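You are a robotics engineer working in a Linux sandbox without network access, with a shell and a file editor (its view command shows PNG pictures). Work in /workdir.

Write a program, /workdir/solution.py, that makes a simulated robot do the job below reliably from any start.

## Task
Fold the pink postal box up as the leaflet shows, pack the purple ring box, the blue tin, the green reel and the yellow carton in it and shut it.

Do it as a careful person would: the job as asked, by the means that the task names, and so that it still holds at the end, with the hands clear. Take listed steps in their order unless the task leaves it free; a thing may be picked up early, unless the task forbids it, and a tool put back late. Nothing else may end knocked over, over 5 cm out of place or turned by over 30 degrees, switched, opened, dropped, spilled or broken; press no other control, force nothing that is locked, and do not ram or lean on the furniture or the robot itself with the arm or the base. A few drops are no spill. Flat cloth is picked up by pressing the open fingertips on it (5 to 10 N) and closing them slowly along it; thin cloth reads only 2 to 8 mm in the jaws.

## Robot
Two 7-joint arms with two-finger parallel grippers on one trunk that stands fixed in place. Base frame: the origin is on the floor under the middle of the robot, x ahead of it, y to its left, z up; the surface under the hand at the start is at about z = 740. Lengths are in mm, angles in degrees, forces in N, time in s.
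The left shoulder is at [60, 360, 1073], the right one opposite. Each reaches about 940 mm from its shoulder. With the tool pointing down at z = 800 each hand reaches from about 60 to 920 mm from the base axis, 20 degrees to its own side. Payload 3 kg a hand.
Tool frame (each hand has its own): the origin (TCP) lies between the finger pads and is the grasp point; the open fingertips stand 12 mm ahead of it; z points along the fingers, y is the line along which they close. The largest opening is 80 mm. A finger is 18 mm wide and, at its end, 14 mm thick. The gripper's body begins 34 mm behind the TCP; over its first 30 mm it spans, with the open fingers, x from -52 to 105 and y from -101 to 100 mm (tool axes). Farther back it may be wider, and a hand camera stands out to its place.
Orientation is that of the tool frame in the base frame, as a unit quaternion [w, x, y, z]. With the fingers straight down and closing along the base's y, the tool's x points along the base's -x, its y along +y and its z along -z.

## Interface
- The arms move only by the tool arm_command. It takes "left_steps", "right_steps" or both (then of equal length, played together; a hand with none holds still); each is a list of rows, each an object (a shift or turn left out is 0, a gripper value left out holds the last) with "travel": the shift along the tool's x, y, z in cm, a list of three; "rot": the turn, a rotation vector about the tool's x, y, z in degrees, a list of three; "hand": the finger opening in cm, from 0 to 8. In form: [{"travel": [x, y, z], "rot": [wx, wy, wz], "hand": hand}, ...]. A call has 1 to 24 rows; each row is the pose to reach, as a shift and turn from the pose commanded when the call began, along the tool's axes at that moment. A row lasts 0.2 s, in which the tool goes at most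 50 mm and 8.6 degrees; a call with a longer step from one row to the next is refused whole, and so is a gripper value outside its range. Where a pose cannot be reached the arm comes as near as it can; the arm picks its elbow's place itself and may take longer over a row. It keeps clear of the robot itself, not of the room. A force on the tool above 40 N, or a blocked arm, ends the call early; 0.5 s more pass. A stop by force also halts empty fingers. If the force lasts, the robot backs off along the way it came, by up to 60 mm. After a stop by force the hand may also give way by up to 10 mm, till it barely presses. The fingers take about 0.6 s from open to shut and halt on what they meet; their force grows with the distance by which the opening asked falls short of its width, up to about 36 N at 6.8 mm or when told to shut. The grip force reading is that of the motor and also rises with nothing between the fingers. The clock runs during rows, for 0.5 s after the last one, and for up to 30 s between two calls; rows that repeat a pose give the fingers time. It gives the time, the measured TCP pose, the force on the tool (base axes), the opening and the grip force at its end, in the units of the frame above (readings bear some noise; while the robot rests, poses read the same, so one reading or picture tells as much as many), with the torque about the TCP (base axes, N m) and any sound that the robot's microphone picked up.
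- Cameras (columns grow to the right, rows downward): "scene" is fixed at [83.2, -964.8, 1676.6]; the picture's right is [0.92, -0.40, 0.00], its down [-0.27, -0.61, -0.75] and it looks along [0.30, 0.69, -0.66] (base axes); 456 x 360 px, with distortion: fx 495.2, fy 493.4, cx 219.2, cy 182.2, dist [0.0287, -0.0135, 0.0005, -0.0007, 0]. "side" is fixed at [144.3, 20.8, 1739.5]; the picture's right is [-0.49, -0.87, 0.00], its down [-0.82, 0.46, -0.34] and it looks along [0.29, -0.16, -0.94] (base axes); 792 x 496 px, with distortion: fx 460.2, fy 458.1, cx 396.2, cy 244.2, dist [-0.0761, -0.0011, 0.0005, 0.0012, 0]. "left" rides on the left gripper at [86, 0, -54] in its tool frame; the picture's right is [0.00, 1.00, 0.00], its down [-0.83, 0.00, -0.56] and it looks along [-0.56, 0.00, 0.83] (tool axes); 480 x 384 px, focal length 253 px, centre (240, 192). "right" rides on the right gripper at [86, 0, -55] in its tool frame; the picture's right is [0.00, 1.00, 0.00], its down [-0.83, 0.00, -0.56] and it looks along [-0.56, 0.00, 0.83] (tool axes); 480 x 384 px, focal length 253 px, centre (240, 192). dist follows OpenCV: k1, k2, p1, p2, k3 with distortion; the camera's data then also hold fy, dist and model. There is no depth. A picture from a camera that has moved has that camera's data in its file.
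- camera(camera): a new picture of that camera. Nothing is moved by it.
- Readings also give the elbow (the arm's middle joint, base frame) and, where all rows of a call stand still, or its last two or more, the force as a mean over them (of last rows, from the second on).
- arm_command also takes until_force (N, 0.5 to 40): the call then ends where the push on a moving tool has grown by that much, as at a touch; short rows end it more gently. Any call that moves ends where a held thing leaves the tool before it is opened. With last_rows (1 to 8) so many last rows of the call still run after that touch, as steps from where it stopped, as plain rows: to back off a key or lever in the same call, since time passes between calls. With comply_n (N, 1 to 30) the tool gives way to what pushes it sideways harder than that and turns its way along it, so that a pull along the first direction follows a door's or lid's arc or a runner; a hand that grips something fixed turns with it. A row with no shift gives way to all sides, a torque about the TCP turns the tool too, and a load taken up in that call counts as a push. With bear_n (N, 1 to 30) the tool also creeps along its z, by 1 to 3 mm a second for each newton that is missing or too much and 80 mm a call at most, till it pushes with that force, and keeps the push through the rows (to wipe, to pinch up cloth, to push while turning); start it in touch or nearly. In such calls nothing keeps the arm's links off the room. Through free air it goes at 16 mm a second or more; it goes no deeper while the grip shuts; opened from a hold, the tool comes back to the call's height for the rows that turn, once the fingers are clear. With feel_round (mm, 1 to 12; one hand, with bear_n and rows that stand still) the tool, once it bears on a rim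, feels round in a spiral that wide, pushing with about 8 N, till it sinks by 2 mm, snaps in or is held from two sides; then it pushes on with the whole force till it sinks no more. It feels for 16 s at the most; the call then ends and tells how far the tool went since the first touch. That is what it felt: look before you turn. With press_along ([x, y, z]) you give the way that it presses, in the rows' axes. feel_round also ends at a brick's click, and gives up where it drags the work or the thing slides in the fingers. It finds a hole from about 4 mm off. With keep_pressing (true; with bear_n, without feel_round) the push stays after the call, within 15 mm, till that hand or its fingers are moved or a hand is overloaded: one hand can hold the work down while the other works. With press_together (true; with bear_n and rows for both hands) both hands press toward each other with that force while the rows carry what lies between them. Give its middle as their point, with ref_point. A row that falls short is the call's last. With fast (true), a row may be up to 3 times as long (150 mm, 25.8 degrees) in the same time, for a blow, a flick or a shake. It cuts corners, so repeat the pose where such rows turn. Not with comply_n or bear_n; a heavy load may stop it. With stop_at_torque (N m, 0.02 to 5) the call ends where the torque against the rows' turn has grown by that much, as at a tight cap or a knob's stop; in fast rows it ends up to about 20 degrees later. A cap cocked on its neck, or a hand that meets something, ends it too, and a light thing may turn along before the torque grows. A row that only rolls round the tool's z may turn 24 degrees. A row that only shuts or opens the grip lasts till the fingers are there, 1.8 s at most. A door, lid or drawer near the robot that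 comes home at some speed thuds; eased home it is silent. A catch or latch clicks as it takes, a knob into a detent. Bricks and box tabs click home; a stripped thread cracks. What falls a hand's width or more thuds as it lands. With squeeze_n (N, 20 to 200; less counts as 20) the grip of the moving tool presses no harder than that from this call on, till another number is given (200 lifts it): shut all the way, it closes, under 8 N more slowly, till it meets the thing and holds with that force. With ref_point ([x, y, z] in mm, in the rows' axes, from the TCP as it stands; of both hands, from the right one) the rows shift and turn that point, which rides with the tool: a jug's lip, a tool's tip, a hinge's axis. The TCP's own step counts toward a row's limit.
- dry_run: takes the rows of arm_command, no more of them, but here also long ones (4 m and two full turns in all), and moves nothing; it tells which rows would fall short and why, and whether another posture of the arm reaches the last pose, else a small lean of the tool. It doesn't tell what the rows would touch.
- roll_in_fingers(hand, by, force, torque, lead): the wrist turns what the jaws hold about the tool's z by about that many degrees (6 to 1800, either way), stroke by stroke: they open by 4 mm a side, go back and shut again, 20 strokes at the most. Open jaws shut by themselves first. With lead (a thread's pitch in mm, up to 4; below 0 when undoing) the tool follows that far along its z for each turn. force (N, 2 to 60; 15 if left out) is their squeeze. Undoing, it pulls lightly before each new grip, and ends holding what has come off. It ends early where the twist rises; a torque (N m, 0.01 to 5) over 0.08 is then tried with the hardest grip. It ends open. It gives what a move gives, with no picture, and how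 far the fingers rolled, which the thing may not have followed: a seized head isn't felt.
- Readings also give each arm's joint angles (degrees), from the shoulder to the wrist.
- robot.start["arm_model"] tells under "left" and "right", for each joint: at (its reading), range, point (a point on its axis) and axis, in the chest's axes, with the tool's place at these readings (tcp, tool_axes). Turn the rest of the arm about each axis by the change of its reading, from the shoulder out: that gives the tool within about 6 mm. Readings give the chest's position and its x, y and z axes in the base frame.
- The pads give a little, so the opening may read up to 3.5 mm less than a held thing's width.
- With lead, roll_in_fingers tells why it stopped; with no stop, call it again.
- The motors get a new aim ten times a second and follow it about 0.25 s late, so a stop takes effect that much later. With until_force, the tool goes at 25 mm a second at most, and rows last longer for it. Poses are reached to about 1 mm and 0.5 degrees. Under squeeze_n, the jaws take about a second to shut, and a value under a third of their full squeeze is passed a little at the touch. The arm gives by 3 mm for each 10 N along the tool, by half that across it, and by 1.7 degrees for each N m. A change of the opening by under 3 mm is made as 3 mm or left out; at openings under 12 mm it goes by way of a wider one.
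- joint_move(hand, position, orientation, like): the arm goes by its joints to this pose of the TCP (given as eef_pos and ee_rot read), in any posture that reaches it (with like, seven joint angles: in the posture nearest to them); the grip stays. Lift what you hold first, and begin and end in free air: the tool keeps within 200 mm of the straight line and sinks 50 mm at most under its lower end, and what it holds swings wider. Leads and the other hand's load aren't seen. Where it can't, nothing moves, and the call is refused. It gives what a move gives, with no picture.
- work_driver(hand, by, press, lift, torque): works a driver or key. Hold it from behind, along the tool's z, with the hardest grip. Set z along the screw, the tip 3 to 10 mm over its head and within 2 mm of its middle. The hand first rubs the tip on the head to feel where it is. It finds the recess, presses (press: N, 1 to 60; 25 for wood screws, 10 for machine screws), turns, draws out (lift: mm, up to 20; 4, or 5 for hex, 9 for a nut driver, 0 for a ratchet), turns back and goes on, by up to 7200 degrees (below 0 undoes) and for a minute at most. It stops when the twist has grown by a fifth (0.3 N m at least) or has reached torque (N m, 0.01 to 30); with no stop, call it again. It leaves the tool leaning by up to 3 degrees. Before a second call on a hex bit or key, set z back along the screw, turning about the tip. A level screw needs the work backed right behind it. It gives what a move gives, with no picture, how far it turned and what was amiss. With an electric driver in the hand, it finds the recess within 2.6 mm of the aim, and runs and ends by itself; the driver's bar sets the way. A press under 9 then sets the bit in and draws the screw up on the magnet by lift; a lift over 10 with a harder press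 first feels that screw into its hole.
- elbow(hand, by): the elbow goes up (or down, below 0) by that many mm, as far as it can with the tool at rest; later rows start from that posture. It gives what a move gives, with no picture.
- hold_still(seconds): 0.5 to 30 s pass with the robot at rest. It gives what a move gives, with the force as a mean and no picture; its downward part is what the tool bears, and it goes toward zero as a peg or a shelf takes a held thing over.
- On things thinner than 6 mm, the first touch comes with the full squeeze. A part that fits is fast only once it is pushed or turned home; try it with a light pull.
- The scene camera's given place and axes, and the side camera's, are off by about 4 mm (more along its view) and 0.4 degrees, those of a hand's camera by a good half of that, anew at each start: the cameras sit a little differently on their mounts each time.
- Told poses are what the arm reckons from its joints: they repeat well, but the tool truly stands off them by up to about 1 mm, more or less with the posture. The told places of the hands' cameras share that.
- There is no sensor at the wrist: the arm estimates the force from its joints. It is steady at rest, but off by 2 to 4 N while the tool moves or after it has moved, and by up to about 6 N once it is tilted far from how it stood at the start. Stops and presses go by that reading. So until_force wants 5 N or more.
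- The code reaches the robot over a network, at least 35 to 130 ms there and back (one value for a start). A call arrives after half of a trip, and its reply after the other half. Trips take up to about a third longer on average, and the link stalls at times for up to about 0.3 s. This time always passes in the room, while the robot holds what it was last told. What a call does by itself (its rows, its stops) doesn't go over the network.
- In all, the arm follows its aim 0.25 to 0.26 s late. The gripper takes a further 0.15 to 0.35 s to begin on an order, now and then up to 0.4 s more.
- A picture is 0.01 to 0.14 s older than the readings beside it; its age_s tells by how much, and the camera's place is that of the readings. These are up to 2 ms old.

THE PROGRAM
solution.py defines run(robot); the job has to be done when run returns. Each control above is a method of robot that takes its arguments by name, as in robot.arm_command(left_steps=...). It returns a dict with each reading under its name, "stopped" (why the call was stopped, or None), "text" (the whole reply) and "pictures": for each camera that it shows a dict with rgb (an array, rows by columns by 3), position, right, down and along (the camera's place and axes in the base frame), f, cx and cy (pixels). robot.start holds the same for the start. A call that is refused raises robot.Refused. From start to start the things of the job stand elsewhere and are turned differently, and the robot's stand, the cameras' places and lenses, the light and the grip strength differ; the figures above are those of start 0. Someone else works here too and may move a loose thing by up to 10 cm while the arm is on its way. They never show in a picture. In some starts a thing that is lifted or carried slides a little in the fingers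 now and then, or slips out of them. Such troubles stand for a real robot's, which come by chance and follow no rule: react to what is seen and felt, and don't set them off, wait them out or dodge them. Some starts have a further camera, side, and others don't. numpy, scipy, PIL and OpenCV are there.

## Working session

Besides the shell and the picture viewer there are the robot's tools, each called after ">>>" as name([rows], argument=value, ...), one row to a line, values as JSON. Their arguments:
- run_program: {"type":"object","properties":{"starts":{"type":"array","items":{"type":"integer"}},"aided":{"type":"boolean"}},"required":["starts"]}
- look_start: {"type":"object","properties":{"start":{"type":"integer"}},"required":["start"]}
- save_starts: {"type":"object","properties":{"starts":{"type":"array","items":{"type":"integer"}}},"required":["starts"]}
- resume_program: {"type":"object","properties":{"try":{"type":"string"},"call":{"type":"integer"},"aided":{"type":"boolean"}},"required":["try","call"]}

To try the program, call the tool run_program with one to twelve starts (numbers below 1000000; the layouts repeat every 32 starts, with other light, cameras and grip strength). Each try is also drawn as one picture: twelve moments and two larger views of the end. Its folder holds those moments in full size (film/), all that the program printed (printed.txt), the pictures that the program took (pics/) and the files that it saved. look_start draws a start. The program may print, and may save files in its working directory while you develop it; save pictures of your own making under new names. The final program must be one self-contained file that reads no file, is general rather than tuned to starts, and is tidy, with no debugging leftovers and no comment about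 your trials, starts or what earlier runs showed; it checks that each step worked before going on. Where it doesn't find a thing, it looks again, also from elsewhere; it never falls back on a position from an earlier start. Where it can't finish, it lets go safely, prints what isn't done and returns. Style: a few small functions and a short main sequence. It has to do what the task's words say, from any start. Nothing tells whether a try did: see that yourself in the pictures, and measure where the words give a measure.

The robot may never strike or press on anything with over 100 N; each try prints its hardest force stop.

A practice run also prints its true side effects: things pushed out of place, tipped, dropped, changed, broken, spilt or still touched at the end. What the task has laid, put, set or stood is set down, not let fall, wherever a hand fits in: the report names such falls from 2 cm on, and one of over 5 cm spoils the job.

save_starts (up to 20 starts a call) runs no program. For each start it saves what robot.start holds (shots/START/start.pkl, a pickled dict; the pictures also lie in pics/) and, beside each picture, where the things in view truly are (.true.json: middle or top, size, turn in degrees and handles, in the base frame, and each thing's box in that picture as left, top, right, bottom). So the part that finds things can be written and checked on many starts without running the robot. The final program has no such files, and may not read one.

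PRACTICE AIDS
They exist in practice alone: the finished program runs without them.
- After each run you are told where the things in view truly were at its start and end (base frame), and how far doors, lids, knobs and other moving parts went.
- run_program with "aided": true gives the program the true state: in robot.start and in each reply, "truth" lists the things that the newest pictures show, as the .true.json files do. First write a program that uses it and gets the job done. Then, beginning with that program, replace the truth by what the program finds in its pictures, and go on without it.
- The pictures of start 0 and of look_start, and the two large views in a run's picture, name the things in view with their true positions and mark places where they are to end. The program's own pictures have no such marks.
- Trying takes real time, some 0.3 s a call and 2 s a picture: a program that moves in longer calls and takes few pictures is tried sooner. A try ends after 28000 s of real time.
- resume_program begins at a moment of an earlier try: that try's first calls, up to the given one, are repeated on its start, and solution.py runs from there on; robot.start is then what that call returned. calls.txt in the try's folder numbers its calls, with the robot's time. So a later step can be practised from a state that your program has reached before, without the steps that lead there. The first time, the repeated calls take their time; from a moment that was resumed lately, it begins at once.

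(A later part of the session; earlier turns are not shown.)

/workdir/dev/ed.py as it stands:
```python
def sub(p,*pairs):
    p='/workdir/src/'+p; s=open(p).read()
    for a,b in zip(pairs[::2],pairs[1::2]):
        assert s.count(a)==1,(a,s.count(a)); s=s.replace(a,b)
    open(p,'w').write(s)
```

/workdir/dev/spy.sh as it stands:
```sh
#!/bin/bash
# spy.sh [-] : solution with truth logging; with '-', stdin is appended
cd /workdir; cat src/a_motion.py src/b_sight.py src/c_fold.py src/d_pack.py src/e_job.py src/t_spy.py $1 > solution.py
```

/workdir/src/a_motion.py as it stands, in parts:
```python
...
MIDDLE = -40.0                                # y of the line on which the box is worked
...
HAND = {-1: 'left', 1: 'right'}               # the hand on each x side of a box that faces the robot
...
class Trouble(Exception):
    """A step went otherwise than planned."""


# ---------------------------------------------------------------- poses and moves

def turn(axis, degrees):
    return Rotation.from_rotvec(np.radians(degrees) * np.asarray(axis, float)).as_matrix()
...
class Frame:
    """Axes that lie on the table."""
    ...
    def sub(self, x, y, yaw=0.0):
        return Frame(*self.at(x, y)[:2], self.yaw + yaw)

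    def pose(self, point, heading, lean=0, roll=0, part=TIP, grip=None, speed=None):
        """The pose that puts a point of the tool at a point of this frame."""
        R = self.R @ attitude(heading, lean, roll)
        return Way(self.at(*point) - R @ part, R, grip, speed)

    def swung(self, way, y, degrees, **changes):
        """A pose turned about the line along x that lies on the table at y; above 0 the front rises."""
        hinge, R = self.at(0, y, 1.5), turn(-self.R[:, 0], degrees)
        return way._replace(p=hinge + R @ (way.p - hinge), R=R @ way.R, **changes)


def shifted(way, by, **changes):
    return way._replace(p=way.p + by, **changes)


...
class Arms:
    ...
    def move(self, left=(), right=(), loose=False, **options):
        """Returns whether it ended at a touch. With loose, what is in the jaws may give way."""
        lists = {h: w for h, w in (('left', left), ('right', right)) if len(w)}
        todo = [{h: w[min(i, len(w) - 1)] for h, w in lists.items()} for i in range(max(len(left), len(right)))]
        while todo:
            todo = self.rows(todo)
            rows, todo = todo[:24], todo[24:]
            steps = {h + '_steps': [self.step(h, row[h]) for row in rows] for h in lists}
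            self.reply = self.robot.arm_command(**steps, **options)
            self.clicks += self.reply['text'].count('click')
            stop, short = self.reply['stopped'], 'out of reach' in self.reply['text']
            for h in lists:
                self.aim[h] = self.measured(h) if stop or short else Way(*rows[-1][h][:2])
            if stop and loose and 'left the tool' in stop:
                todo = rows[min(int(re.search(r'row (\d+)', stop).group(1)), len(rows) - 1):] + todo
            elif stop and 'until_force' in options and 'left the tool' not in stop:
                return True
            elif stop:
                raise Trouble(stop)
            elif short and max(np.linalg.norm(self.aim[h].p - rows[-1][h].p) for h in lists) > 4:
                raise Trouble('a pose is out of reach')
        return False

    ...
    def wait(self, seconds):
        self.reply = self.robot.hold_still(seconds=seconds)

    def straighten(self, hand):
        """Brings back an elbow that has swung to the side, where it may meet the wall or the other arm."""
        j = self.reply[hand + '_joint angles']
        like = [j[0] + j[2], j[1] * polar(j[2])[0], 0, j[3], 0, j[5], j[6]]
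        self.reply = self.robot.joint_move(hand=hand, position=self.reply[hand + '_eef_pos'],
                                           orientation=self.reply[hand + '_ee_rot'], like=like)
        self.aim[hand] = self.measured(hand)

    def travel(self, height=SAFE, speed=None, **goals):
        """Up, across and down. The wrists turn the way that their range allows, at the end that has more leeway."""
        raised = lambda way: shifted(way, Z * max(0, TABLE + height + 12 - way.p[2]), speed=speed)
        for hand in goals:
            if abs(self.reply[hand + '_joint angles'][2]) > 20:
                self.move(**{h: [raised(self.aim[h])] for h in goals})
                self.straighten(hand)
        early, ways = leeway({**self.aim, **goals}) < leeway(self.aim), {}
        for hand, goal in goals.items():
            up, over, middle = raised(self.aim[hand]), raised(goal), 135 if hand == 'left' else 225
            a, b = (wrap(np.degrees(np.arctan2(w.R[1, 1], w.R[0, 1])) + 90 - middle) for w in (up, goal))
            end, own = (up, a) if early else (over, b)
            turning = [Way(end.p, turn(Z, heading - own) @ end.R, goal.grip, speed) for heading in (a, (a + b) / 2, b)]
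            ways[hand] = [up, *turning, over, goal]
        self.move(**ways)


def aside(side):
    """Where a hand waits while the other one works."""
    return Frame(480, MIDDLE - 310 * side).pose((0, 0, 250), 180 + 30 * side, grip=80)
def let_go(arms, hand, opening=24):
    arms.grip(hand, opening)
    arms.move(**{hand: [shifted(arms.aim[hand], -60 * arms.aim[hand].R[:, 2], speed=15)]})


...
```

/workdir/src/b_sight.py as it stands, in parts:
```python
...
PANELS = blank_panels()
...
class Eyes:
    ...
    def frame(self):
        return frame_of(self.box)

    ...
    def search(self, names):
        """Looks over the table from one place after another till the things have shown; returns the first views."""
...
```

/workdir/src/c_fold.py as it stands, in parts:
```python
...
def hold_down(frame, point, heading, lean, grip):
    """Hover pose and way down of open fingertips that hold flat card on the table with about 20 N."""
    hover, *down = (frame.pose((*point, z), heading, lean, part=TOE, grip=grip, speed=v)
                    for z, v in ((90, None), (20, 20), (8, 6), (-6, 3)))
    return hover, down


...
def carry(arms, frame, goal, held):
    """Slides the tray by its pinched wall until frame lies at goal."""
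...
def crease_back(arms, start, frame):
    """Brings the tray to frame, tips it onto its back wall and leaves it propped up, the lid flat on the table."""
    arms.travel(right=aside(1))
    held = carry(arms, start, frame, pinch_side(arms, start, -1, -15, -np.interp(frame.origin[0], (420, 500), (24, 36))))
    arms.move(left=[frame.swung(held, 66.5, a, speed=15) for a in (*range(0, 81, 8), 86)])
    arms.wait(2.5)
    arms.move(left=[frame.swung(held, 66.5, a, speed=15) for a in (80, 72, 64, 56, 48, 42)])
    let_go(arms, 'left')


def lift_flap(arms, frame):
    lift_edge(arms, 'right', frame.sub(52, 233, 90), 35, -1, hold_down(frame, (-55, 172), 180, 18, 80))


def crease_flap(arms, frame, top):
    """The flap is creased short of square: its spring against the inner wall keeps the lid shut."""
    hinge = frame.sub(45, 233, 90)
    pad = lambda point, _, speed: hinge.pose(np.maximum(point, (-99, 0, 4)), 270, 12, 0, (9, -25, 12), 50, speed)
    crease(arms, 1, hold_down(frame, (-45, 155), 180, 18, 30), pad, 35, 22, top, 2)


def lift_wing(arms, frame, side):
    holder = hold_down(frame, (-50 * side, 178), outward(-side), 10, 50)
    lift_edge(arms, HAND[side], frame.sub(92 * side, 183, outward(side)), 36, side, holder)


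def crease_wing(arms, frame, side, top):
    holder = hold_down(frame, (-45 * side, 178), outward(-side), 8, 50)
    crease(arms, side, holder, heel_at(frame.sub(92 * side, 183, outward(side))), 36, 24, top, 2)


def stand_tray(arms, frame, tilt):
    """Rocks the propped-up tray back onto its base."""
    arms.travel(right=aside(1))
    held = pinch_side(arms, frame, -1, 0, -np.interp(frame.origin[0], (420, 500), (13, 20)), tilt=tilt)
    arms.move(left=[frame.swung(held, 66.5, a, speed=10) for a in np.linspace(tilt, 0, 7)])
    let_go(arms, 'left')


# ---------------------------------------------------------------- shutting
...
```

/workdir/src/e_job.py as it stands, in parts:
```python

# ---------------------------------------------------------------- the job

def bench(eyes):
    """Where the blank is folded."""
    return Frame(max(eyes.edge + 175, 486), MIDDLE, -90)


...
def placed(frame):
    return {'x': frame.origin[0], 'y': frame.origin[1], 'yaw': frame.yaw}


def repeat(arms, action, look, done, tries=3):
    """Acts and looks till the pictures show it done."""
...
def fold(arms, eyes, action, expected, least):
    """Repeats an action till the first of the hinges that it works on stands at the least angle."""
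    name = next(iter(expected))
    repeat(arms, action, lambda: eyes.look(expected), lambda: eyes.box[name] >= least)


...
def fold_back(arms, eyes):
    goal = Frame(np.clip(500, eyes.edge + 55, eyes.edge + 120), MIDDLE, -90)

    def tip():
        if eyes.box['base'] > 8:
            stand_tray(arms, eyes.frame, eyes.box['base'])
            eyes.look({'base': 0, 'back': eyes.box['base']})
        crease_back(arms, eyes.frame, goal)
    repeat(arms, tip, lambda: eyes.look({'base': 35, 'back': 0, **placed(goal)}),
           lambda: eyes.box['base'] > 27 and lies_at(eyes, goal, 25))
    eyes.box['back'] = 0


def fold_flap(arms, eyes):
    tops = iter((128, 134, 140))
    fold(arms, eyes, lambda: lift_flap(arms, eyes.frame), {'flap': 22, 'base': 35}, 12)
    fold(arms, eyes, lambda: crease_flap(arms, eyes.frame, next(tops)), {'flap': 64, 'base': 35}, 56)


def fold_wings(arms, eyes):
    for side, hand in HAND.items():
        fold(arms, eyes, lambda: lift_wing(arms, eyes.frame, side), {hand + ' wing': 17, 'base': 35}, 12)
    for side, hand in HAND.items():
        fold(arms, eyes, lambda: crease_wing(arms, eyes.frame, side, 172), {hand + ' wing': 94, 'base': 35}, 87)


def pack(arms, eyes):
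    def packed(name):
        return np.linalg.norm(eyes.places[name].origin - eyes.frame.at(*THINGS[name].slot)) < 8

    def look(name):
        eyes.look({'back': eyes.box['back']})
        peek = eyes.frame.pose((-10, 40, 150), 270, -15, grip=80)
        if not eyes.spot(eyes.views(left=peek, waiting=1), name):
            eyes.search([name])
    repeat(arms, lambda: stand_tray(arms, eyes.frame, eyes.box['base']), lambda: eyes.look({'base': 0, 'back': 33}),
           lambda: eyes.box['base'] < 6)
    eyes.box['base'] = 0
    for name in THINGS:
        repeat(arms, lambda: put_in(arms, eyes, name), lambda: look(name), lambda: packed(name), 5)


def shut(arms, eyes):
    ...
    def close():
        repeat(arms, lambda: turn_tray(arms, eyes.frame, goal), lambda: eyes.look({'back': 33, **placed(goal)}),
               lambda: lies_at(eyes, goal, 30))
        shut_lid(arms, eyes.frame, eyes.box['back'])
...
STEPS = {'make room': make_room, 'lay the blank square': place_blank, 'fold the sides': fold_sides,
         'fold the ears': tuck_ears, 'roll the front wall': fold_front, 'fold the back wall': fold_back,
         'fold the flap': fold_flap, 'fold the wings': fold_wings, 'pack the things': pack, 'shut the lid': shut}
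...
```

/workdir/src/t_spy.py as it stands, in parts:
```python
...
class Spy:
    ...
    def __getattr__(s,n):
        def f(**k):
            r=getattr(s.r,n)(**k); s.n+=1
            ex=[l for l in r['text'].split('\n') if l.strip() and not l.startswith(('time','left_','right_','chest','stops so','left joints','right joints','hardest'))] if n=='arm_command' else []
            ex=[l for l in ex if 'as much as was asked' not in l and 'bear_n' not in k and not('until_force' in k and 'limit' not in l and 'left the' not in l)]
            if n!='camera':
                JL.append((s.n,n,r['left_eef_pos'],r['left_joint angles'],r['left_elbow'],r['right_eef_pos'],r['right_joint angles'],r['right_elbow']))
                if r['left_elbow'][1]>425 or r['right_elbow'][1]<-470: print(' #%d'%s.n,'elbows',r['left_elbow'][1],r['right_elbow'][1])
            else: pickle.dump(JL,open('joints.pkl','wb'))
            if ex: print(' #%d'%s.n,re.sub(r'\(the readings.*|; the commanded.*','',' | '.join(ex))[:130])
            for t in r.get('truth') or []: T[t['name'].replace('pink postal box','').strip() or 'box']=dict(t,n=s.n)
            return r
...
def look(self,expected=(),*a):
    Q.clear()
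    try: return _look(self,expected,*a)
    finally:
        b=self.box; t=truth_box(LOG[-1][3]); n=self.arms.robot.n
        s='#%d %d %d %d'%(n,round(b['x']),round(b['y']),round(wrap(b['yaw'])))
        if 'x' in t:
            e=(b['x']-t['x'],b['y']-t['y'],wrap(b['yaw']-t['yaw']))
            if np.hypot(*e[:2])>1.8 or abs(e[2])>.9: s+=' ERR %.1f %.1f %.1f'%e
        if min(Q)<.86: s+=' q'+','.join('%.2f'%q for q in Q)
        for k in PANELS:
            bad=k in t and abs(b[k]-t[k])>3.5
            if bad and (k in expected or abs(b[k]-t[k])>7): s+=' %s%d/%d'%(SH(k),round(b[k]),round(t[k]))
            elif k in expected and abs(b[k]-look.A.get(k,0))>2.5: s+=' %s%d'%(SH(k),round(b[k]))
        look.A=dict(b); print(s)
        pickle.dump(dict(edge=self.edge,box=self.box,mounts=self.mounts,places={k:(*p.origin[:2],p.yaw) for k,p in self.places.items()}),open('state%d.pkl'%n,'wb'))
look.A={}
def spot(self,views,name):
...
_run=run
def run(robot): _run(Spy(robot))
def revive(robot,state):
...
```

>>> resume_program(try="089_start1", call=198, aided=true)

```text
start 1: the program ran to its end; ended at 544 s after 18 calls; force stops 0; side effects: none; picture: runs/090_start1/film.png
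truly, at the start (base frame, mm): pink postal box middle [623.0, -41.0, 741.0], turned 20.0 degrees; purple ring box middle [762.0, 187.0, 755.0], turned 52.0 degrees; pink postal box inside top [622.0, -39.0, 743.0], turned 20.0 degrees; blue tin middle [607.0, 340.0, 751.0], turned 147.0 degrees; green reel middle [792.0, -214.0, 750.0], turned 28.0 degrees; yellow carton middle [679.0, -282.0, 751.0], turned -73.0 degrees; pink postal box left front ear middle [544.0, -166.0, 741.0], turned to -0.0 degrees (shut 90.0, open 0.0); pink postal box lid flap middle [536.0, 194.0, 741.0], turned to 0.0 degrees (shut 90.0, open 0.0); pink postal box left side middle [512.0, -82.0, 741.0], turned to 0.0 degrees (shut 90.0, open 0.0); pink postal box right lid wing middle [664.0, 160.0, 741.0], turned to 0.0 degrees (shut 90.0, open 0.0); pink postal box lid middle [564.0, 120.0, 741.0], turned to -0.0 degrees (shut 90.0, open 0.0); pink postal box front wall middle [654.0, -123.0, 741.0], turned to -0.0 degrees (shut 90.0, open 0.0); pink postal box left back ear middle [482.0, 1.0, 741.0], turned to 0.0 degrees (shut 90.0, open 0.0); pink postal box wall top middle [662.0, -147.0, 741.0], turned to -0.0 degrees (shut 90.0, open 0.0); pink postal box inner wall middle [671.0, -170.0, 741.0], turned to 0.0 degrees (shut 90.0, open 0.0); pink postal box right back ear middle [703.0, 82.0, 741.0], turned to 0.0 degrees (shut 90.0, open 0.0)
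truly, at the end (base frame, mm): pink postal box middle [504.0, -40.0, 741.0], turned -90.0 degrees; purple ring box middle [474.0, 345.0, 755.0], turned 90.0 degrees; pink postal box inside top [505.0, -40.0, 743.0], turned -90.0 degrees; blue tin middle [607.0, 340.0, 751.0], turned 147.0 degrees; green reel middle [674.0, -425.0, 750.0], turned 17.0 degrees; yellow carton middle [524.0, -425.0, 751.0], turned -90.0 degrees; pink postal box left side middle [503.0, 56.0, 763.0], turned to 90.5 degrees (shut 90.0, open 0.0); pink postal box left back ear middle [568.0, 32.0, 763.0], turned to 87.1 degrees (shut 90.0, open 0.0); pink postal box left front ear middle [440.0, 29.0, 763.0], turned to 89.6 degrees (shut 90.0, open 0.0); pink postal box left lid wing middle [655.0, 69.0, 806.0], turned to 0.7 degrees (shut 90.0, open 0.0); pink postal box wall top middle [440.0, -40.0, 785.0], turned to 87.0 degrees (shut 90.0, open 0.0); pink postal box back wall middle [588.0, -39.0, 755.0], turned to 36.9 degrees (shut 90.0, open 0.0); pink postal box inner wall middle [444.0, -40.0, 764.0], turned to 92.0 degrees (shut 90.0, open 0.0); pink postal box front wall middle [437.0, -40.0, 763.0], turned to 89.3 degrees (shut 90.0, open 0.0); pink postal box lid middle [654.0, -39.0, 804.0], turned to -0.1 degrees (shut 90.0, open 0.0); pink postal box right back ear middle [569.0, -112.0, 763.0], turned to 86.3 degrees (shut 90.0, open 0.0)
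truly, parts that move: pink postal box left front ear turns from 90 (shut) to 0 (open) degrees: -0 at the start, -0 to 153.2 on the way, 89.6 at the end; pink postal box lid flap turns from 90 (shut) to 0 (open) degrees: 0 at the start, 0 to 0 on the way, 0 at the end; pink postal box left side turns from 90 (shut) to 0 (open) degrees: 0 at the start, 0 to 132.3 on the way, 90.5 at the end; pink postal box right lid wing turns from 90 (shut) to 0 (open) degrees: 0 at the start, 0 to 0.1 on the way, 0.1 at the end; pink postal box lid turns from 90 (shut) to 0 (open) degrees: -0 at the start, -0.1 to 3.3 on the way, -0.1 at the end; pink postal box front wall turns from 90 (shut) to 0 (open) degrees: -0 at the start, -0 to 91.7 on the way, 89.3 at the end; pink postal box left back ear turns from 90 (shut) to 0 (open) degrees: 0 at the start, 0 to 151.8 on the way, 87.1 at the end; pink postal box wall top turns from 90 (shut) to 0 (open) degrees: -0 at the start, -0 to 87 on the way, 87 at the end
carried tilt 0 bw -0.0 lid z 742.0 box [499.0, -40.0, 742.0] [-0.4, 0.4, -3.8] 2.9
86 tilt 83 bw 80.1 lid z 742.0 box [565.0, -40.0, 811.0] [1.4, 0.6, 0.8] 2.9
held tilt 83 bw 81.3 lid z 742.0 box [565.0, -40.0, 809.0] [1.2, 0.3, 0.3] 2.9
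56 tilt 53 bw 52.1 lid z 742.0 box [532.0, -39.0, 797.0] [0.3, -0.8, -1.5] 2.9
48 tilt 45 bw 44.0 lid z 742.0 box [525.0, -39.0, 791.0] [1.0, 0.3, -0.6] 2.9
42 tilt 39 bw 37.8 lid z 742.0 box [519.0, -39.0, 787.0] [0.1, -1.2, -1.4] 2.9
open tilt 0 bw 36.9 lid z 804.0 box [504.0, -40.0, 741.0] [1.0, 0.1, -0.4] 23.8
open tilt 0 bw 36.9 lid z 804.0 box [504.0, -40.0, 741.0] [1.0, 0.0, -0.4] 23.8
away tilt 0 bw 36.9 lid z 804.0 box [504.0, -40.0, 741.0] [-0.1, -0.3, -0.7] 23.8
away tilt 0 bw 36.9 lid z 804.0 box [504.0, -40.0, 741.0] [-0.1, -0.5, -1.1] 23.8
```

```bash
cd /workdir; python - <<'E'
import sys; sys.path.insert(0,'dev')
from ed import sub
sub('a_motion.py',
'''    """A step went otherwise than planned."""
''','''    """A step went otherwise than planned."""


class OutOfReach(Trouble):
    """An arm fell short of a pose."""
''',
"raise Trouble('a pose is out of reach')","raise OutOfReach('a pose is out of reach')",
'''                self.move(**{h: [raised(self.aim[h])] for h in goals})
                self.straighten(hand)
''','''                with suppress(OutOfReach, self.robot.Refused):
                    self.move(**{h: [raised(self.aim[h])] for h in goals})
                    self.straighten(hand)
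''',
'''        self.move(**ways)
''','''        try:
            self.move(**ways)
        except OutOfReach:
            self.move(**{hand: way[-2:] for hand, way in ways.items()})
''',
'''    arms.move(**{hand: [shifted(arms.aim[hand], -60 * arms.aim[hand].R[:, 2], speed=15)]})
''','''    with suppress(OutOfReach):
        arms.move(**{hand: [shifted(arms.aim[hand], -60 * arms.aim[hand].R[:, 2], speed=15)]})
''')
sub('c_fold.py',
'''(*range(0, 81, 8), 86)])
    arms.wait(2.5)
    arms.move(left=[frame.swung(held, 66.5, a, speed=15) for a in (80, 72, 64, 56, 48, 42)])
    let_go(arms, 'left')
''','''range(0, 89, 8)])
    arms.wait(3)
    arms.move(left=[frame.swung(held, 66.5, a, speed=15) for a in (80, 72, 64, 56, 48, 43)])
    hover, down = hold_down(frame, (50, 200), 0, 17, 50)
    arms.travel(right=hover)
    arms.move(right=down)
    let_go(arms, 'left')
    arms.move(right=[down[-1], down[-2]._replace(speed=3), hover._replace(speed=20)])
''',
'''def stand_tray(arms, frame, tilt):
    """Rocks the propped-up tray back onto its base."""''','''def stand_tray(arms, frame, tilt, edge):
    """Rocks the propped-up tray back onto its base, well inside the table's edge."""''',
'''for a in np.linspace(tilt, 0, 7)])
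''','''for a in np.linspace(tilt, 0, 7)])
    if frame.origin[0] < edge + 50:
        carry(arms, frame, Frame(edge + 70, MIDDLE, -90), held)
''')
sub('e_job.py',"Frame(max(eyes.edge + 175, 486), MIDDLE, -90)","Frame(np.clip(eyes.edge + 175, 486, 630), MIDDLE, -90)",
"Frame(np.clip(500, eyes.edge + 55, eyes.edge + 120), MIDDLE, -90)","Frame(np.interp(eyes.edge, (300, 380, 460), (420, 500, 516)), MIDDLE, -90)",
'''            stand_tray(arms, eyes.frame, eyes.box['base'])
            eyes.look({'base': 0, 'back': eyes.box['base']})
''','''            stand_tray(arms, eyes.frame, eyes.box['base'], eyes.edge)
            eyes.look({'base': 0, 'back': eyes.box['base']})
''',
"eyes.look({'base': 35, 'back': 0, **placed(goal)})","eyes.look({**PROPPED, **placed(goal)})",
'''    eyes.box['back'] = 0


def fold_flap(arms, eyes):
    tops = iter((128, 134, 140))
    fold(arms, eyes, lambda: lift_flap(arms, eyes.frame), {'flap': 22, 'base': 35}, 12)
    fold(arms, eyes, lambda: crease_flap(arms, eyes.frame, next(tops)), {'flap': 64, 'base': 35}, 56)


def fold_wings(arms, eyes):
    for side, hand in HAND.items():
        fold(arms, eyes, lambda: lift_wing(arms, eyes.frame, side), {hand + ' wing': 17, 'base': 35}, 12)
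    for side, hand in HAND.items():
        fold(arms, eyes, lambda: crease_wing(arms, eyes.frame, side, 172), {hand + ' wing': 94, 'base': 35}, 87)
''','''    eyes.box['back'] = 0


def fold_on_lid(arms, eyes, action, name, angle, least):
    """Folds a part of the lid, which has to lie flat on the table for it."""
    fold(arms, eyes, lambda: (fold_back(arms, eyes), action(eyes.frame)), {name: angle, **PROPPED}, least)


def fold_flap(arms, eyes):
    tops = iter((128, 134, 140))
    fold_on_lid(arms, eyes, lambda frame: lift_flap(arms, frame), 'flap', 22, 12)
    fold_on_lid(arms, eyes, lambda frame: crease_flap(arms, frame, next(tops)), 'flap', 64, 56)


def fold_wings(arms, eyes):
    for side, hand in HAND.items():
        fold_on_lid(arms, eyes, lambda frame: lift_wing(arms, frame, side), hand + ' wing', 22, 12)
    for side, hand in HAND.items():
        fold_on_lid(arms, eyes, lambda frame: crease_wing(arms, frame, side, 172), hand + ' wing', 94, 87)
''',
"repeat(arms, lambda: stand_tray(arms, eyes.frame, eyes.box['base']), lambda: eyes.look({'base': 0, 'back': 33}),",
"repeat(arms, lambda: stand_tray(arms, eyes.frame, eyes.box['base'], eyes.edge), lambda: eyes.look({'base': 0, 'back': 37}),",
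"eyes.look({'back': 33, **placed(goal)})","eyes.look({'back': 37, **placed(goal)})",
'''# ---------------------------------------------------------------- the job
''','''# ---------------------------------------------------------------- the job

PROPPED = {'base': 39, 'back': 0}

''')
sub('t_spy.py',"        look.A=dict(b); print(s)\n","""        look.A=dict(b); stage=[f.name for f in traceback.extract_stack() if f.name in STAGE][:1]
        open('log.txt','a').write(s+' '+' '.join(stage)+'\\n'); COUNT[stage[0] if stage else '']=COUNT.get(stage[0] if stage else '',0)+1
        if 'ERR' in s and not all(b[k]==0 for k in PANELS) or len(Q)>1 or re.search(r' (?!top|inner)[a-z]+-?\\d+/',s): print(s)
""","look.A={}","look.A={}; COUNT={}; STAGE=[f.__name__ for f in STEPS.values()]",
"def run(robot): _run(Spy(robot))","def run(robot): _run(Spy(robot)); print(list(COUNT.values()))",
"            if ex: print(","            if ex and 'click' not in ex[0] and 'Drawing' not in ex[0]: print(")
E
bash dev/spy.sh; python -c "import solution"
```

```text
(no output)
```

>>> run_program(starts=[1,25,2,4,5,6], aided=true)

```text
start 1: the program ran to its end; ended at 1009 s after 394 calls; force stops 0; side effects: none; picture: runs/091_start1/film.png
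truly, at the start (base frame, mm): pink postal box middle [623.0, -41.0, 741.0], turned 20.0 degrees; purple ring box middle [762.0, 187.0, 755.0], turned 52.0 degrees; pink postal box inside top [622.0, -39.0, 743.0], turned 20.0 degrees; blue tin middle [607.0, 340.0, 751.0], turned 147.0 degrees; green reel middle [792.0, -214.0, 750.0], turned 28.0 degrees; yellow carton middle [679.0, -282.0, 751.0], turned -73.0 degrees; pink postal box left front ear middle [544.0, -166.0, 741.0], turned to -0.0 degrees (shut 90.0, open 0.0); pink postal box lid flap middle [536.0, 194.0, 741.0], turned to 0.0 degrees (shut 90.0, open 0.0); pink postal box left side middle [512.0, -82.0, 741.0], turned to 0.0 degrees (shut 90.0, open 0.0); pink postal box right lid wing middle [664.0, 160.0, 741.0], turned to 0.0 degrees (shut 90.0, open 0.0); pink postal box lid middle [564.0, 120.0, 741.0], turned to -0.0 degrees (shut 90.0, open 0.0); pink postal box front wall middle [654.0, -123.0, 741.0], turned to -0.0 degrees (shut 90.0, open 0.0); pink postal box left back ear middle [482.0, 1.0, 741.0], turned to 0.0 degrees (shut 90.0, open 0.0); pink postal box wall top middle [662.0, -147.0, 741.0], turned to -0.0 degrees (shut 90.0, open 0.0); pink postal box inner wall middle [671.0, -170.0, 741.0], turned to 0.0 degrees (shut 90.0, open 0.0); pink postal box right back ear middle [703.0, 82.0, 741.0], turned to 0.0 degrees (shut 90.0, open 0.0)
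truly, at the end (base frame, mm): pink postal box middle [518.0, -41.0, 741.0], turned 0.0 degrees; purple ring box middle [481.0, -67.0, 758.0], turned -180.0 degrees; pink postal box inside top [518.0, -40.0, 743.0], turned 0.0 degrees; blue tin middle [481.0, -20.0, 754.0], turned -107.0 degrees; green reel middle [555.0, -21.0, 753.0], turned 87.0 degrees; yellow carton middle [553.0, -67.0, 754.0], turned 0.0 degrees; pink postal box wall top middle [518.0, -105.0, 785.0], turned to 86.2 degrees (shut 90.0, open 0.0); pink postal box left front ear middle [448.0, -105.0, 763.0], turned to 89.5 degrees (shut 90.0, open 0.0); pink postal box left back ear middle [445.0, 22.0, 763.0], turned to 89.3 degrees (shut 90.0, open 0.0); pink postal box front wall middle [518.0, -108.0, 763.0], turned to 89.3 degrees (shut 90.0, open 0.0); pink postal box back wall middle [518.0, 26.0, 763.0], turned to 87.2 degrees (shut 90.0, open 0.0); pink postal box inner wall middle [518.0, -101.0, 764.0], turned to 92.8 degrees (shut 90.0, open 0.0); pink postal box lid flap middle [518.0, -97.0, 764.0], turned to 85.2 degrees (shut 90.0, open 0.0); pink postal box lid middle [518.0, -34.0, 783.0], turned to 94.3 degrees (shut 90.0, open 0.0); pink postal box left lid wing middle [427.0, -37.0, 767.0], turned to 93.0 degrees (shut 90.0, open 0.0); pink postal box right front ear middle [587.0, -105.0, 763.0], turned to 89.5 degrees (shut 90.0, open 0.0)
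truly, parts that move: pink postal box left front ear turns from 90 (shut) to 0 (open) degrees: -0 at the start, -0 to 153.3 on the way, 89.5 at the end; pink postal box lid flap turns from 90 (shut) to 0 (open) degrees: 0 at the start, 0 to 116.8 on the way, 85.2 at the end; pink postal box left side turns from 90 (shut) to 0 (open) degrees: 0 at the start, 0 to 131.4 on the way, 89.7 at the end; pink postal box right lid wing turns from 90 (shut) to 0 (open) degrees: 0 at the start, 0 to 166.1 on the way, 92.7 at the end; pink postal box lid turns from 90 (shut) to 0 (open) degrees: -0 at the start, -0 to 94.3 on the way, 94.3 at the end; pink postal box front wall turns from 90 (shut) to 0 (open) degrees: -0 at the start, -0 to 91.6 on the way, 89.3 at the end; pink postal box left back ear turns from 90 (shut) to 0 (open) degrees: 0 at the start, 0 to 152.4 on the way, 89.3 at the end; pink postal box wall top turns from 90 (shut) to 0 (open) degrees: -0 at the start, -0 to 96.9 on the way, 86.2 at the end
 #32 reel unseen
 #182 stopped in row 19 (right hand): the held thing left the tool
 #183 stopped in row 3 (right hand): the held thing left the tool
 #333 tin off [4.2 1.8]
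 #350 reel off [3.1 0.2]
The box is folded, packed and shut.
[1, 5, 4, 3, 1, 1, 2, 4, 5, 2]

start 25: the program ran to its end; ended at 1038 s after 387 calls; force stops 0; side effects: none; picture: runs/091_start25/film.png
truly, at the start (base frame, mm): pink postal box middle [665.0, 10.0, 741.0], turned 24.0 degrees; purple ring box middle [687.0, 357.0, 755.0], turned -50.0 degrees; pink postal box inside top [664.0, 12.0, 743.0], turned 24.0 degrees; blue tin middle [819.0, 317.0, 751.0], turned -77.0 degrees; green reel middle [673.0, -314.0, 750.0], turned 41.0 degrees; yellow carton middle [827.0, -201.0, 751.0], turned 63.0 degrees; pink postal box lid flap middle [564.0, 239.0, 741.0], turned to 0.0 degrees (shut 90.0, open 0.0); pink postal box lid middle [596.0, 167.0, 741.0], turned to -0.0 degrees (shut 90.0, open 0.0); pink postal box right lid wing middle [693.0, 213.0, 741.0], turned to 0.0 degrees (shut 90.0, open 0.0); pink postal box left lid wing middle [496.0, 126.0, 741.0], turned to 0.0 degrees (shut 90.0, open 0.0); pink postal box back wall middle [629.0, 91.0, 741.0], turned to -0.0 degrees (shut 90.0, open 0.0); pink postal box left front ear middle [594.0, -120.0, 741.0], turned to -0.0 degrees (shut 90.0, open 0.0); pink postal box right back ear middle [737.0, 138.0, 741.0], turned to 0.0 degrees (shut 90.0, open 0.0); pink postal box left side middle [557.0, -37.0, 741.0], turned to 0.0 degrees (shut 90.0, open 0.0); pink postal box left back ear middle [522.0, 43.0, 741.0], turned to 0.0 degrees (shut 90.0, open 0.0); pink postal box wall top middle [711.0, -93.0, 741.0], turned to -0.0 degrees (shut 90.0, open 0.0)
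truly, at the end (base frame, mm): pink postal box middle [616.0, -40.0, 741.0], turned 0.0 degrees; purple ring box middle [582.0, -63.0, 758.0], turned 90.0 degrees; pink postal box inside top [616.0, -38.0, 743.0], turned 0.0 degrees; blue tin middle [580.0, -15.0, 754.0], turned 25.0 degrees; green reel middle [654.0, -20.0, 753.0], turned 109.0 degrees; yellow carton middle [654.0, -64.0, 754.0], turned 180.0 degrees; pink postal box wall top middle [617.0, -103.0, 785.0], turned to 83.3 degrees (shut 90.0, open 0.0); pink postal box left front ear middle [547.0, -103.0, 763.0], turned to 89.5 degrees (shut 90.0, open 0.0); pink postal box left back ear middle [544.0, 24.0, 763.0], turned to 89.3 degrees (shut 90.0, open 0.0); pink postal box front wall middle [617.0, -106.0, 763.0], turned to 89.3 degrees (shut 90.0, open 0.0); pink postal box back wall middle [616.0, 28.0, 763.0], turned to 87.1 degrees (shut 90.0, open 0.0); pink postal box inner wall middle [617.0, -99.0, 764.0], turned to 95.7 degrees (shut 90.0, open 0.0); pink postal box lid flap middle [617.0, -95.0, 766.0], turned to 85.9 degrees (shut 90.0, open 0.0); pink postal box lid middle [616.0, -32.0, 784.0], turned to 93.6 degrees (shut 90.0, open 0.0); pink postal box left lid wing middle [525.0, -35.0, 768.0], turned to 93.7 degrees (shut 90.0, open 0.0); pink postal box right front ear middle [686.0, -103.0, 763.0], turned to 89.5 degrees (shut 90.0, open 0.0)
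truly, parts that move: pink postal box lid flap turns from 90 (shut) to 0 (open) degrees: 0 at the start, 0 to 120.3 on the way, 85.9 at the end; pink postal box lid turns from 90 (shut) to 0 (open) degrees: -0 at the start, -0.1 to 93.6 on the way, 93.6 at the end; pink postal box right lid wing turns from 90 (shut) to 0 (open) degrees: 0 at the start, 0 to 165.7 on the way, 92.9 at the end; pink postal box left lid wing turns from 90 (shut) to 0 (open) degrees: 0 at the start, 0 to 167.1 on the way, 93.7 at the end; pink postal box back wall turns from 90 (shut) to 0 (open) degrees: -0 at the start, -0.1 to 90.6 on the way, 87.1 at the end; pink postal box left front ear turns from 90 (shut) to 0 (open) degrees: -0 at the start, -0 to 155 on the way, 89.5 at the end; pink postal box right back ear turns from 90 (shut) to 0 (open) degrees: 0 at the start, 0 to 152 on the way, 89.4 at the end; pink postal box left side turns from 90 (shut) to 0 (open) degrees: 0 at the start, 0 to 132.2 on the way, 89.6 at the end
 #3 carton off [ 7.1 -1.7]
 #9 reel off [2.4 3. ]
 #19 reel unseen
 #25 carton off [4.3 0.6]
 #181 stopped in row 19 (right hand): the held thing left the tool
The box is folded, packed and shut.
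[1, 6, 4, 4, 1, 1, 2, 4, 5, 2]

start 2: the program ran to its end; ended at 1038 s after 402 calls; force stops 0; side effects: none; picture: runs/091_start2/film.png
truly, at the start (base frame, mm): pink postal box middle [584.0, -102.0, 741.0], turned -86.0 degrees; purple ring box middle [642.0, 178.0, 755.0], turned -105.0 degrees; pink postal box inside top [585.0, -102.0, 743.0], turned -86.0 degrees; blue tin middle [477.0, 88.0, 751.0], turned -102.0 degrees; green reel middle [698.0, -291.0, 750.0], turned 3.0 degrees; yellow carton middle [736.0, -432.0, 751.0], turned 118.0 degrees; pink postal box left back ear middle [663.0, 22.0, 741.0], turned to 0.0 degrees (shut 90.0, open 0.0); pink postal box left lid wing middle [749.0, 18.0, 741.0], turned to 0.0 degrees (shut 90.0, open 0.0); pink postal box left side middle [575.0, 16.0, 741.0], turned to 0.0 degrees (shut 90.0, open 0.0); pink postal box right side middle [592.0, -220.0, 741.0], turned to 0.0 degrees (shut 90.0, open 0.0); pink postal box right front ear middle [502.0, -226.0, 741.0], turned to -0.0 degrees (shut 90.0, open 0.0); pink postal box right back ear middle [680.0, -213.0, 741.0], turned to 0.0 degrees (shut 90.0, open 0.0); pink postal box left front ear middle [485.0, 9.0, 741.0], turned to -0.0 degrees (shut 90.0, open 0.0); pink postal box back wall middle [672.0, -96.0, 741.0], turned to -0.0 degrees (shut 90.0, open 0.0); pink postal box lid middle [755.0, -90.0, 741.0], turned to -0.0 degrees (shut 90.0, open 0.0); pink postal box lid flap middle [833.0, -84.0, 741.0], turned to 0.0 degrees (shut 90.0, open 0.0)
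truly, at the end (base frame, mm): pink postal box middle [511.0, -41.0, 741.0], turned 0.0 degrees; purple ring box middle [477.0, -65.0, 758.0], turned 0.0 degrees; pink postal box inside top [511.0, -39.0, 743.0], turned 0.0 degrees; blue tin middle [475.0, -19.0, 754.0], turned 0.0 degrees; green reel middle [549.0, -22.0, 753.0], turned 66.0 degrees; yellow carton middle [548.0, -65.0, 754.0], turned 180.0 degrees; pink postal box wall top middle [512.0, -105.0, 785.0], turned to 83.3 degrees (shut 90.0, open 0.0); pink postal box left back ear middle [439.0, 22.0, 763.0], turned to 89.3 degrees (shut 90.0, open 0.0); pink postal box left front ear middle [442.0, -105.0, 763.0], turned to 89.5 degrees (shut 90.0, open 0.0); pink postal box back wall middle [511.0, 27.0, 763.0], turned to 87.2 degrees (shut 90.0, open 0.0); pink postal box front wall middle [512.0, -108.0, 763.0], turned to 89.3 degrees (shut 90.0, open 0.0); pink postal box inner wall middle [512.0, -101.0, 764.0], turned to 95.6 degrees (shut 90.0, open 0.0); pink postal box lid flap middle [512.0, -96.0, 764.0], turned to 85.1 degrees (shut 90.0, open 0.0); pink postal box lid middle [511.0, -34.0, 783.0], turned to 94.4 degrees (shut 90.0, open 0.0); pink postal box left lid wing middle [420.0, -37.0, 767.0], turned to 92.5 degrees (shut 90.0, open 0.0); pink postal box right back ear middle [583.0, 23.0, 763.0], turned to 89.4 degrees (shut 90.0, open 0.0)
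truly, parts that move: pink postal box left back ear turns from 90 (shut) to 0 (open) degrees: 0 at the start, -0.1 to 152.8 on the way, 89.3 at the end; pink postal box left lid wing turns from 90 (shut) to 0 (open) degrees: 0 at the start, 0 to 165.6 on the way, 92.5 at the end; pink postal box left side turns from 90 (shut) to 0 (open) degrees: 0 at the start, 0 to 134.2 on the way, 89.6 at the end; pink postal box right side turns from 90 (shut) to 0 (open) degrees: 0 at the start, 0 to 132.5 on the way, 89.4 at the end; pink postal box right front ear turns from 90 (shut) to 0 (open) degrees: -0 at the start, -0 to 151.7 on the way, 89.5 at the end; pink postal box right back ear turns from 90 (shut) to 0 (open) degrees: 0 at the start, 0 to 152.4 on the way, 89.4 at the end; pink postal box left front ear turns from 90 (shut) to 0 (open) degrees: -0 at the start, -0.1 to 153.8 on the way, 89.5 at the end; pink postal box back wall turns from 90 (shut) to 0 (open) degrees: -0 at the start, -0.1 to 90.6 on the way, 87.2 at the end
 #3 carton unseen
 #12 ring box off [2.9 1.5]
 #27 tin off [3.9 1.1]
 #31 stopped in row 12 (left hand): the held thing left the tool
Drawing back: stopped in row 12 (left hand): the held thing left the tool; the commanded pose is now the measured one
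 #172 stopped in row 23 (right hand): the held thing left the tool
 #173 stopped in row 1 (right hand): the held thing left the tool
 #339 tin off [3.5 1.6]
 #361 carton off [ 1.  -3.5]
The box is folded, packed and shut.
[1, 4, 4, 3, 1, 2, 2, 4, 5, 2]

start 4: the program ran to its end; ended at 936 s after 356 calls; force stops 0; side effects: none; picture: runs/091_start4/film.png
truly, at the start (base frame, mm): pink postal box middle [614.0, 24.0, 741.0], turned -121.0 degrees; purple ring box middle [570.0, 290.0, 755.0], turned 44.0 degrees; pink postal box inside top [616.0, 23.0, 743.0], turned -121.0 degrees; blue tin middle [651.0, 247.0, 751.0], turned -77.0 degrees; green reel middle [591.0, -263.0, 750.0], turned -126.0 degrees; yellow carton middle [788.0, -359.0, 751.0], turned 76.0 degrees; pink postal box left front ear middle [598.0, 172.0, 741.0], turned to -0.0 degrees (shut 90.0, open 0.0); pink postal box left side middle [676.0, 125.0, 741.0], turned to 0.0 degrees (shut 90.0, open 0.0); pink postal box front wall middle [539.0, 70.0, 741.0], turned to -0.0 degrees (shut 90.0, open 0.0); pink postal box wall top middle [518.0, 83.0, 741.0], turned to -0.0 degrees (shut 90.0, open 0.0); pink postal box inner wall middle [497.0, 96.0, 741.0], turned to 0.0 degrees (shut 90.0, open 0.0); pink postal box left back ear middle [750.0, 79.0, 741.0], turned to 0.0 degrees (shut 90.0, open 0.0); pink postal box right back ear middle [628.0, -122.0, 741.0], turned to 0.0 degrees (shut 90.0, open 0.0); pink postal box back wall middle [690.0, -22.0, 741.0], turned to -0.0 degrees (shut 90.0, open 0.0); pink postal box right lid wing middle [707.0, -159.0, 741.0], turned to 0.0 degrees (shut 90.0, open 0.0); pink postal box right side middle [553.0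, -77.0, 741.0], turned to 0.0 degrees (shut 90.0, open 0.0)
truly, at the end (base frame, mm): pink postal box middle [514.0, -44.0, 741.0], turned 0.0 degrees; purple ring box middle [479.0, -69.0, 758.0], turned 180.0 degrees; pink postal box inside top [514.0, -42.0, 743.0], turned 0.0 degrees; blue tin middle [478.0, -19.0, 754.0], turned 36.0 degrees; yellow carton middle [551.0, -70.0, 754.0], turned 180.0 degrees; pink postal box wall top middle [514.0, -107.0, 785.0], turned to 88.4 degrees (shut 90.0, open 0.0); pink postal box left front ear middle [445.0, -107.0, 763.0], turned to 89.5 degrees (shut 90.0, open 0.0); pink postal box left back ear middle [442.0, 20.0, 763.0], turned to 89.3 degrees (shut 90.0, open 0.0); pink postal box front wall middle [514.0, -111.0, 763.0], turned to 89.3 degrees (shut 90.0, open 0.0); pink postal box lid flap middle [514.0, -99.0, 766.0], turned to 86.2 degrees (shut 90.0, open 0.0); pink postal box back wall middle [514.0, 24.0, 763.0], turned to 87.1 degrees (shut 90.0, open 0.0); pink postal box inner wall middle [514.0, -104.0, 764.0], turned to 90.6 degrees (shut 90.0, open 0.0); pink postal box lid middle [514.0, -37.0, 784.0], turned to 93.3 degrees (shut 90.0, open 0.0); pink postal box left lid wing middle [423.0, -39.0, 768.0], turned to 93.3 degrees (shut 90.0, open 0.0); pink postal box right front ear middle [584.0, -107.0, 763.0], turned to 89.5 degrees (shut 90.0, open 0.0); pink postal box right back ear middle [587.0, 20.0, 763.0], turned to 89.3 degrees (shut 90.0, open 0.0)
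truly, parts that move: pink postal box left front ear turns from 90 (shut) to 0 (open) degrees: -0 at the start, -0 to 152.4 on the way, 89.5 at the end; pink postal box left side turns from 90 (shut) to 0 (open) degrees: 0 at the start, 0 to 133.5 on the way, 89.5 at the end; pink postal box front wall turns from 90 (shut) to 0 (open) degrees: -0 at the start, -0 to 91.7 on the way, 89.3 at the end; pink postal box wall top turns from 90 (shut) to 0 (open) degrees: -0 at the start, -0 to 88.7 on the way, 88.4 at the end; pink postal box inner wall turns from 90 (shut) to 0 (open) degrees: 0 at the start, 0 to 110.4 on the way, 90.6 at the end; pink postal box left back ear turns from 90 (shut) to 0 (open) degrees: 0 at the start, 0 to 153.5 on the way, 89.3 at the end; pink postal box right back ear turns from 90 (shut) to 0 (open) degrees: 0 at the start, 0 to 150.6 on the way, 89.3 at the end; pink postal box back wall turns from 90 (shut) to 0 (open) degrees: -0 at the start, -0.2 to 90.6 on the way, 87.1 at the end
 #295 tin off [3.  1.7]
The box is folded, packed and shut.
[1, 4, 4, 3, 1, 1, 2, 4, 5, 2]

start 5: the program ran to its end; ended at 997 s after 399 calls; force stops 0; side effects: none; picture: runs/091_start5/film.png
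truly, at the start (base frame, mm): pink postal box middle [525.0, 31.0, 741.0], turned -83.0 degrees; purple ring box middle [405.0, 237.0, 755.0], turned 170.0 degrees; pink postal box inside top [527.0, 32.0, 743.0], turned -83.0 degrees; blue tin middle [617.0, 287.0, 751.0], turned 158.0 degrees; green reel middle [665.0, -171.0, 750.0], turned -67.0 degrees; yellow carton middle [522.0, -178.0, 751.0], turned -58.0 degrees; pink postal box right back ear middle [626.0, -75.0, 741.0], turned to 0.0 degrees (shut 90.0, open 0.0); pink postal box right side middle [539.0, -86.0, 741.0], turned to 0.0 degrees (shut 90.0, open 0.0); pink postal box right lid wing middle [710.0, -56.0, 741.0], turned to 0.0 degrees (shut 90.0, open 0.0); pink postal box left side middle [511.0, 149.0, 741.0], turned to 0.0 degrees (shut 90.0, open 0.0); pink postal box left back ear middle [598.0, 159.0, 741.0], turned to 0.0 degrees (shut 90.0, open 0.0); pink postal box left front ear middle [421.0, 138.0, 741.0], turned to -0.0 degrees (shut 90.0, open 0.0); pink postal box right front ear middle [449.0, -96.0, 741.0], turned to -0.0 degrees (shut 90.0, open 0.0); pink postal box back wall middle [612.0, 42.0, 741.0], turned to -0.0 degrees (shut 90.0, open 0.0); pink postal box left lid wing middle [685.0, 159.0, 741.0], turned to 0.0 degrees (shut 90.0, open 0.0); pink postal box lid middle [695.0, 51.0, 741.0], turned to -0.0 degrees (shut 90.0, open 0.0)
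truly, at the end (base frame, mm): pink postal box middle [497.0, -41.0, 741.0], turned -1.0 degrees; purple ring box middle [461.0, -65.0, 758.0], turned -90.0 degrees; pink postal box inside top [497.0, -40.0, 743.0], turned -1.0 degrees; blue tin middle [459.0, -18.0, 754.0], turned -108.0 degrees; green reel middle [535.0, -22.0, 753.0], turned -8.0 degrees; yellow carton middle [533.0, -68.0, 754.0], turned -1.0 degrees; pink postal box wall top middle [496.0, -105.0, 785.0], turned to 87.5 degrees (shut 90.0, open 0.0); pink postal box left front ear middle [427.0, -104.0, 763.0], turned to 89.5 degrees (shut 90.0, open 0.0); pink postal box lid flap middle [496.0, -97.0, 768.0], turned to 86.9 degrees (shut 90.0, open 0.0); pink postal box left back ear middle [425.0, 23.0, 763.0], turned to 89.3 degrees (shut 90.0, open 0.0); pink postal box front wall middle [496.0, -108.0, 763.0], turned to 89.3 degrees (shut 90.0, open 0.0); pink postal box inner wall middle [496.0, -101.0, 764.0], turned to 91.5 degrees (shut 90.0, open 0.0); pink postal box back wall middle [498.0, 26.0, 763.0], turned to 87.0 degrees (shut 90.0, open 0.0); pink postal box lid middle [497.0, -34.0, 785.0], turned to 92.5 degrees (shut 90.0, open 0.0); pink postal box left lid wing middle [406.0, -36.0, 769.0], turned to 92.1 degrees (shut 90.0, open 0.0); pink postal box right front ear middle [566.0, -106.0, 763.0], turned to 89.5 degrees (shut 90.0, open 0.0)
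truly, parts that move: pink postal box right back ear turns from 90 (shut) to 0 (open) degrees: 0 at the start, 0 to 151.5 on the way, 89.3 at the end; pink postal box right side turns from 90 (shut) to 0 (open) degrees: 0 at the start, 0 to 131.6 on the way, 89 at the end; pink postal box right lid wing turns from 90 (shut) to 0 (open) degrees: 0 at the start, 0 to 167.8 on the way, 93.6 at the end; pink postal box left side turns from 90 (shut) to 0 (open) degrees: 0 at the start, 0 to 131.2 on the way, 89.4 at the end; pink postal box left back ear turns from 90 (shut) to 0 (open) degrees: 0 at the start, 0 to 153 on the way, 89.3 at the end; pink postal box left front ear turns from 90 (shut) to 0 (open) degrees: -0 at the start, -0 to 155.5 on the way, 89.5 at the end; pink postal box right front ear turns from 90 (shut) to 0 (open) degrees: -0 at the start, -0 to 153.4 on the way, 89.5 at the end; pink postal box back wall turns from 90 (shut) to 0 (open) degrees: -0 at the start, -0.2 to 90.6 on the way, 87 at the end
Drawing back: the thing is not in the fingers
 #205 left hand out of reach, approached as far as the arm can: row 2 (row 2: the arm would meet the other arm; short by 16.0 mm and 0.0
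 #344 stopped in row 10 (right hand): the held thing left the tool
Drawing back: stopped in row 10 (right hand): the held thing left the tool; the commanded pose is now the measured one
 #352 carton unseen
The box is folded, packed and shut.
[1, 4, 4, 3, 1, 1, 2, 4, 6, 2]

start 6: the program ran to its end; ended at 1040 s after 421 calls; force stops 0; side effects: none; picture: runs/091_start6/film.png
truly, at the start (base frame, mm): pink postal box middle [593.0, 82.0, 741.0], turned -69.0 degrees; purple ring box middle [565.0, 356.0, 755.0], turned 39.0 degrees; pink postal box inside top [595.0, 83.0, 743.0], turned -69.0 degrees; blue tin middle [756.0, 346.0, 751.0], turned 97.0 degrees; green reel middle [676.0, -307.0, 750.0], turned -8.0 degrees; yellow carton middle [538.0, -225.0, 751.0], turned 47.0 degrees; pink postal box right front ear middle [551.0, -60.0, 741.0], turned to -0.0 degrees (shut 90.0, open 0.0); pink postal box right side middle [636.0, -28.0, 741.0], turned to 0.0 degrees (shut 90.0, open 0.0); pink postal box wall top middle [488.0, 42.0, 741.0], turned to -0.0 degrees (shut 90.0, open 0.0); pink postal box front wall middle [511.0, 51.0, 741.0], turned to -0.0 degrees (shut 90.0, open 0.0); pink postal box inner wall middle [465.0, 33.0, 741.0], turned to 0.0 degrees (shut 90.0, open 0.0); pink postal box right back ear middle [717.0, 3.0, 741.0], turned to 0.0 degrees (shut 90.0, open 0.0); pink postal box left side middle [551.0, 193.0, 741.0], turned to 0.0 degrees (shut 90.0, open 0.0); pink postal box left back ear middle [633.0, 223.0, 741.0], turned to 0.0 degrees (shut 90.0, open 0.0); pink postal box left front ear middle [467.0, 160.0, 741.0], turned to -0.0 degrees (shut 90.0, open 0.0); pink postal box back wall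 middle [676.0, 114.0, 741.0], turned to -0.0 degrees (shut 90.0, open 0.0)
truly, at the end (base frame, mm): pink postal box middle [514.0, -40.0, 741.0], turned 0.0 degrees; purple ring box middle [474.0, -65.0, 758.0], turned 180.0 degrees; blue tin middle [477.0, -17.0, 754.0], turned -115.0 degrees; green reel middle [551.0, -18.0, 753.0], turned 47.0 degrees; yellow carton middle [549.0, -64.0, 754.0], turned 180.0 degrees; pink postal box wall top middle [514.0, -103.0, 785.0], turned to 89.1 degrees (shut 90.0, open 0.0); pink postal box left front ear middle [444.0, -103.0, 763.0], turned to 89.5 degrees (shut 90.0, open 0.0); pink postal box left back ear middle [442.0, 24.0, 763.0], turned to 89.3 degrees (shut 90.0, open 0.0); pink postal box front wall middle [514.0, -107.0, 763.0], turned to 89.3 degrees (shut 90.0, open 0.0); pink postal box lid flap middle [514.0, -95.0, 767.0], turned to 86.3 degrees (shut 90.0, open 0.0); pink postal box inner wall middle [514.0, -99.0, 764.0], turned to 90.0 degrees (shut 90.0, open 0.0); pink postal box back wall middle [514.0, 28.0, 763.0], turned to 87.1 degrees (shut 90.0, open 0.0); pink postal box lid middle [514.0, -33.0, 784.0], turned to 93.1 degrees (shut 90.0, open 0.0); pink postal box left lid wing middle [422.0, -35.0, 768.0], turned to 91.0 degrees (shut 90.0, open 0.0); pink postal box left side middle [417.0, -39.0, 763.0], turned to 89.9 degrees (shut 90.0, open 0.0); pink postal box right back ear middle [586.0, 23.0, 763.0], turned to 89.3 degrees (shut 90.0, open 0.0)
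truly, parts that move: pink postal box right front ear turns from 90 (shut) to 0 (open) degrees: -0 at the start, -0 to 152.7 on the way, 89.5 at the end; pink postal box right side turns from 90 (shut) to 0 (open) degrees: 0 at the start, 0 to 132.7 on the way, 89.1 at the end; pink postal box wall top turns from 90 (shut) to 0 (open) degrees: -0 at the start, -0 to 91.2 on the way, 89.1 at the end; pink postal box front wall turns from 90 (shut) to 0 (open) degrees: -0 at the start, -0 to 91.6 on the way, 89.3 at the end; pink postal box inner wall turns from 90 (shut) to 0 (open) degrees: 0 at the start, 0 to 109.2 on the way, 90 at the end; pink postal box right back ear turns from 90 (shut) to 0 (open) degrees: 0 at the start, 0 to 152.2 on the way, 89.3 at the end; pink postal box left side turns from 90 (shut) to 0 (open) degrees: 0 at the start, 0 to 132.4 on the way, 89.9 at the end; pink postal box left back ear turns from 90 (shut) to 0 (open) degrees: 0 at the start, 0 to 152.1 on the way, 89.3 at the end
 #19 reel unseen
 #305 stopped in row 10 (left hand): the held thing left the tool
Drawing back: stopped in row 10 (left hand): the held thing left the tool; the commanded pose is now the measured one
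 #313 tin off [1.6 3.3]
Drawing back: the thing is not in the fingers
 #348 stopped in row 5 (right hand): the held thing left the tool
Drawing back: stopped in row 5 (right hand): the held thing left the tool; the commanded pose is now the measured one
 #356 reel unseen
 #359 reel unseen
The box is folded, packed and shut.
[1, 4, 4, 3, 1, 1, 2, 4, 8, 2]
```

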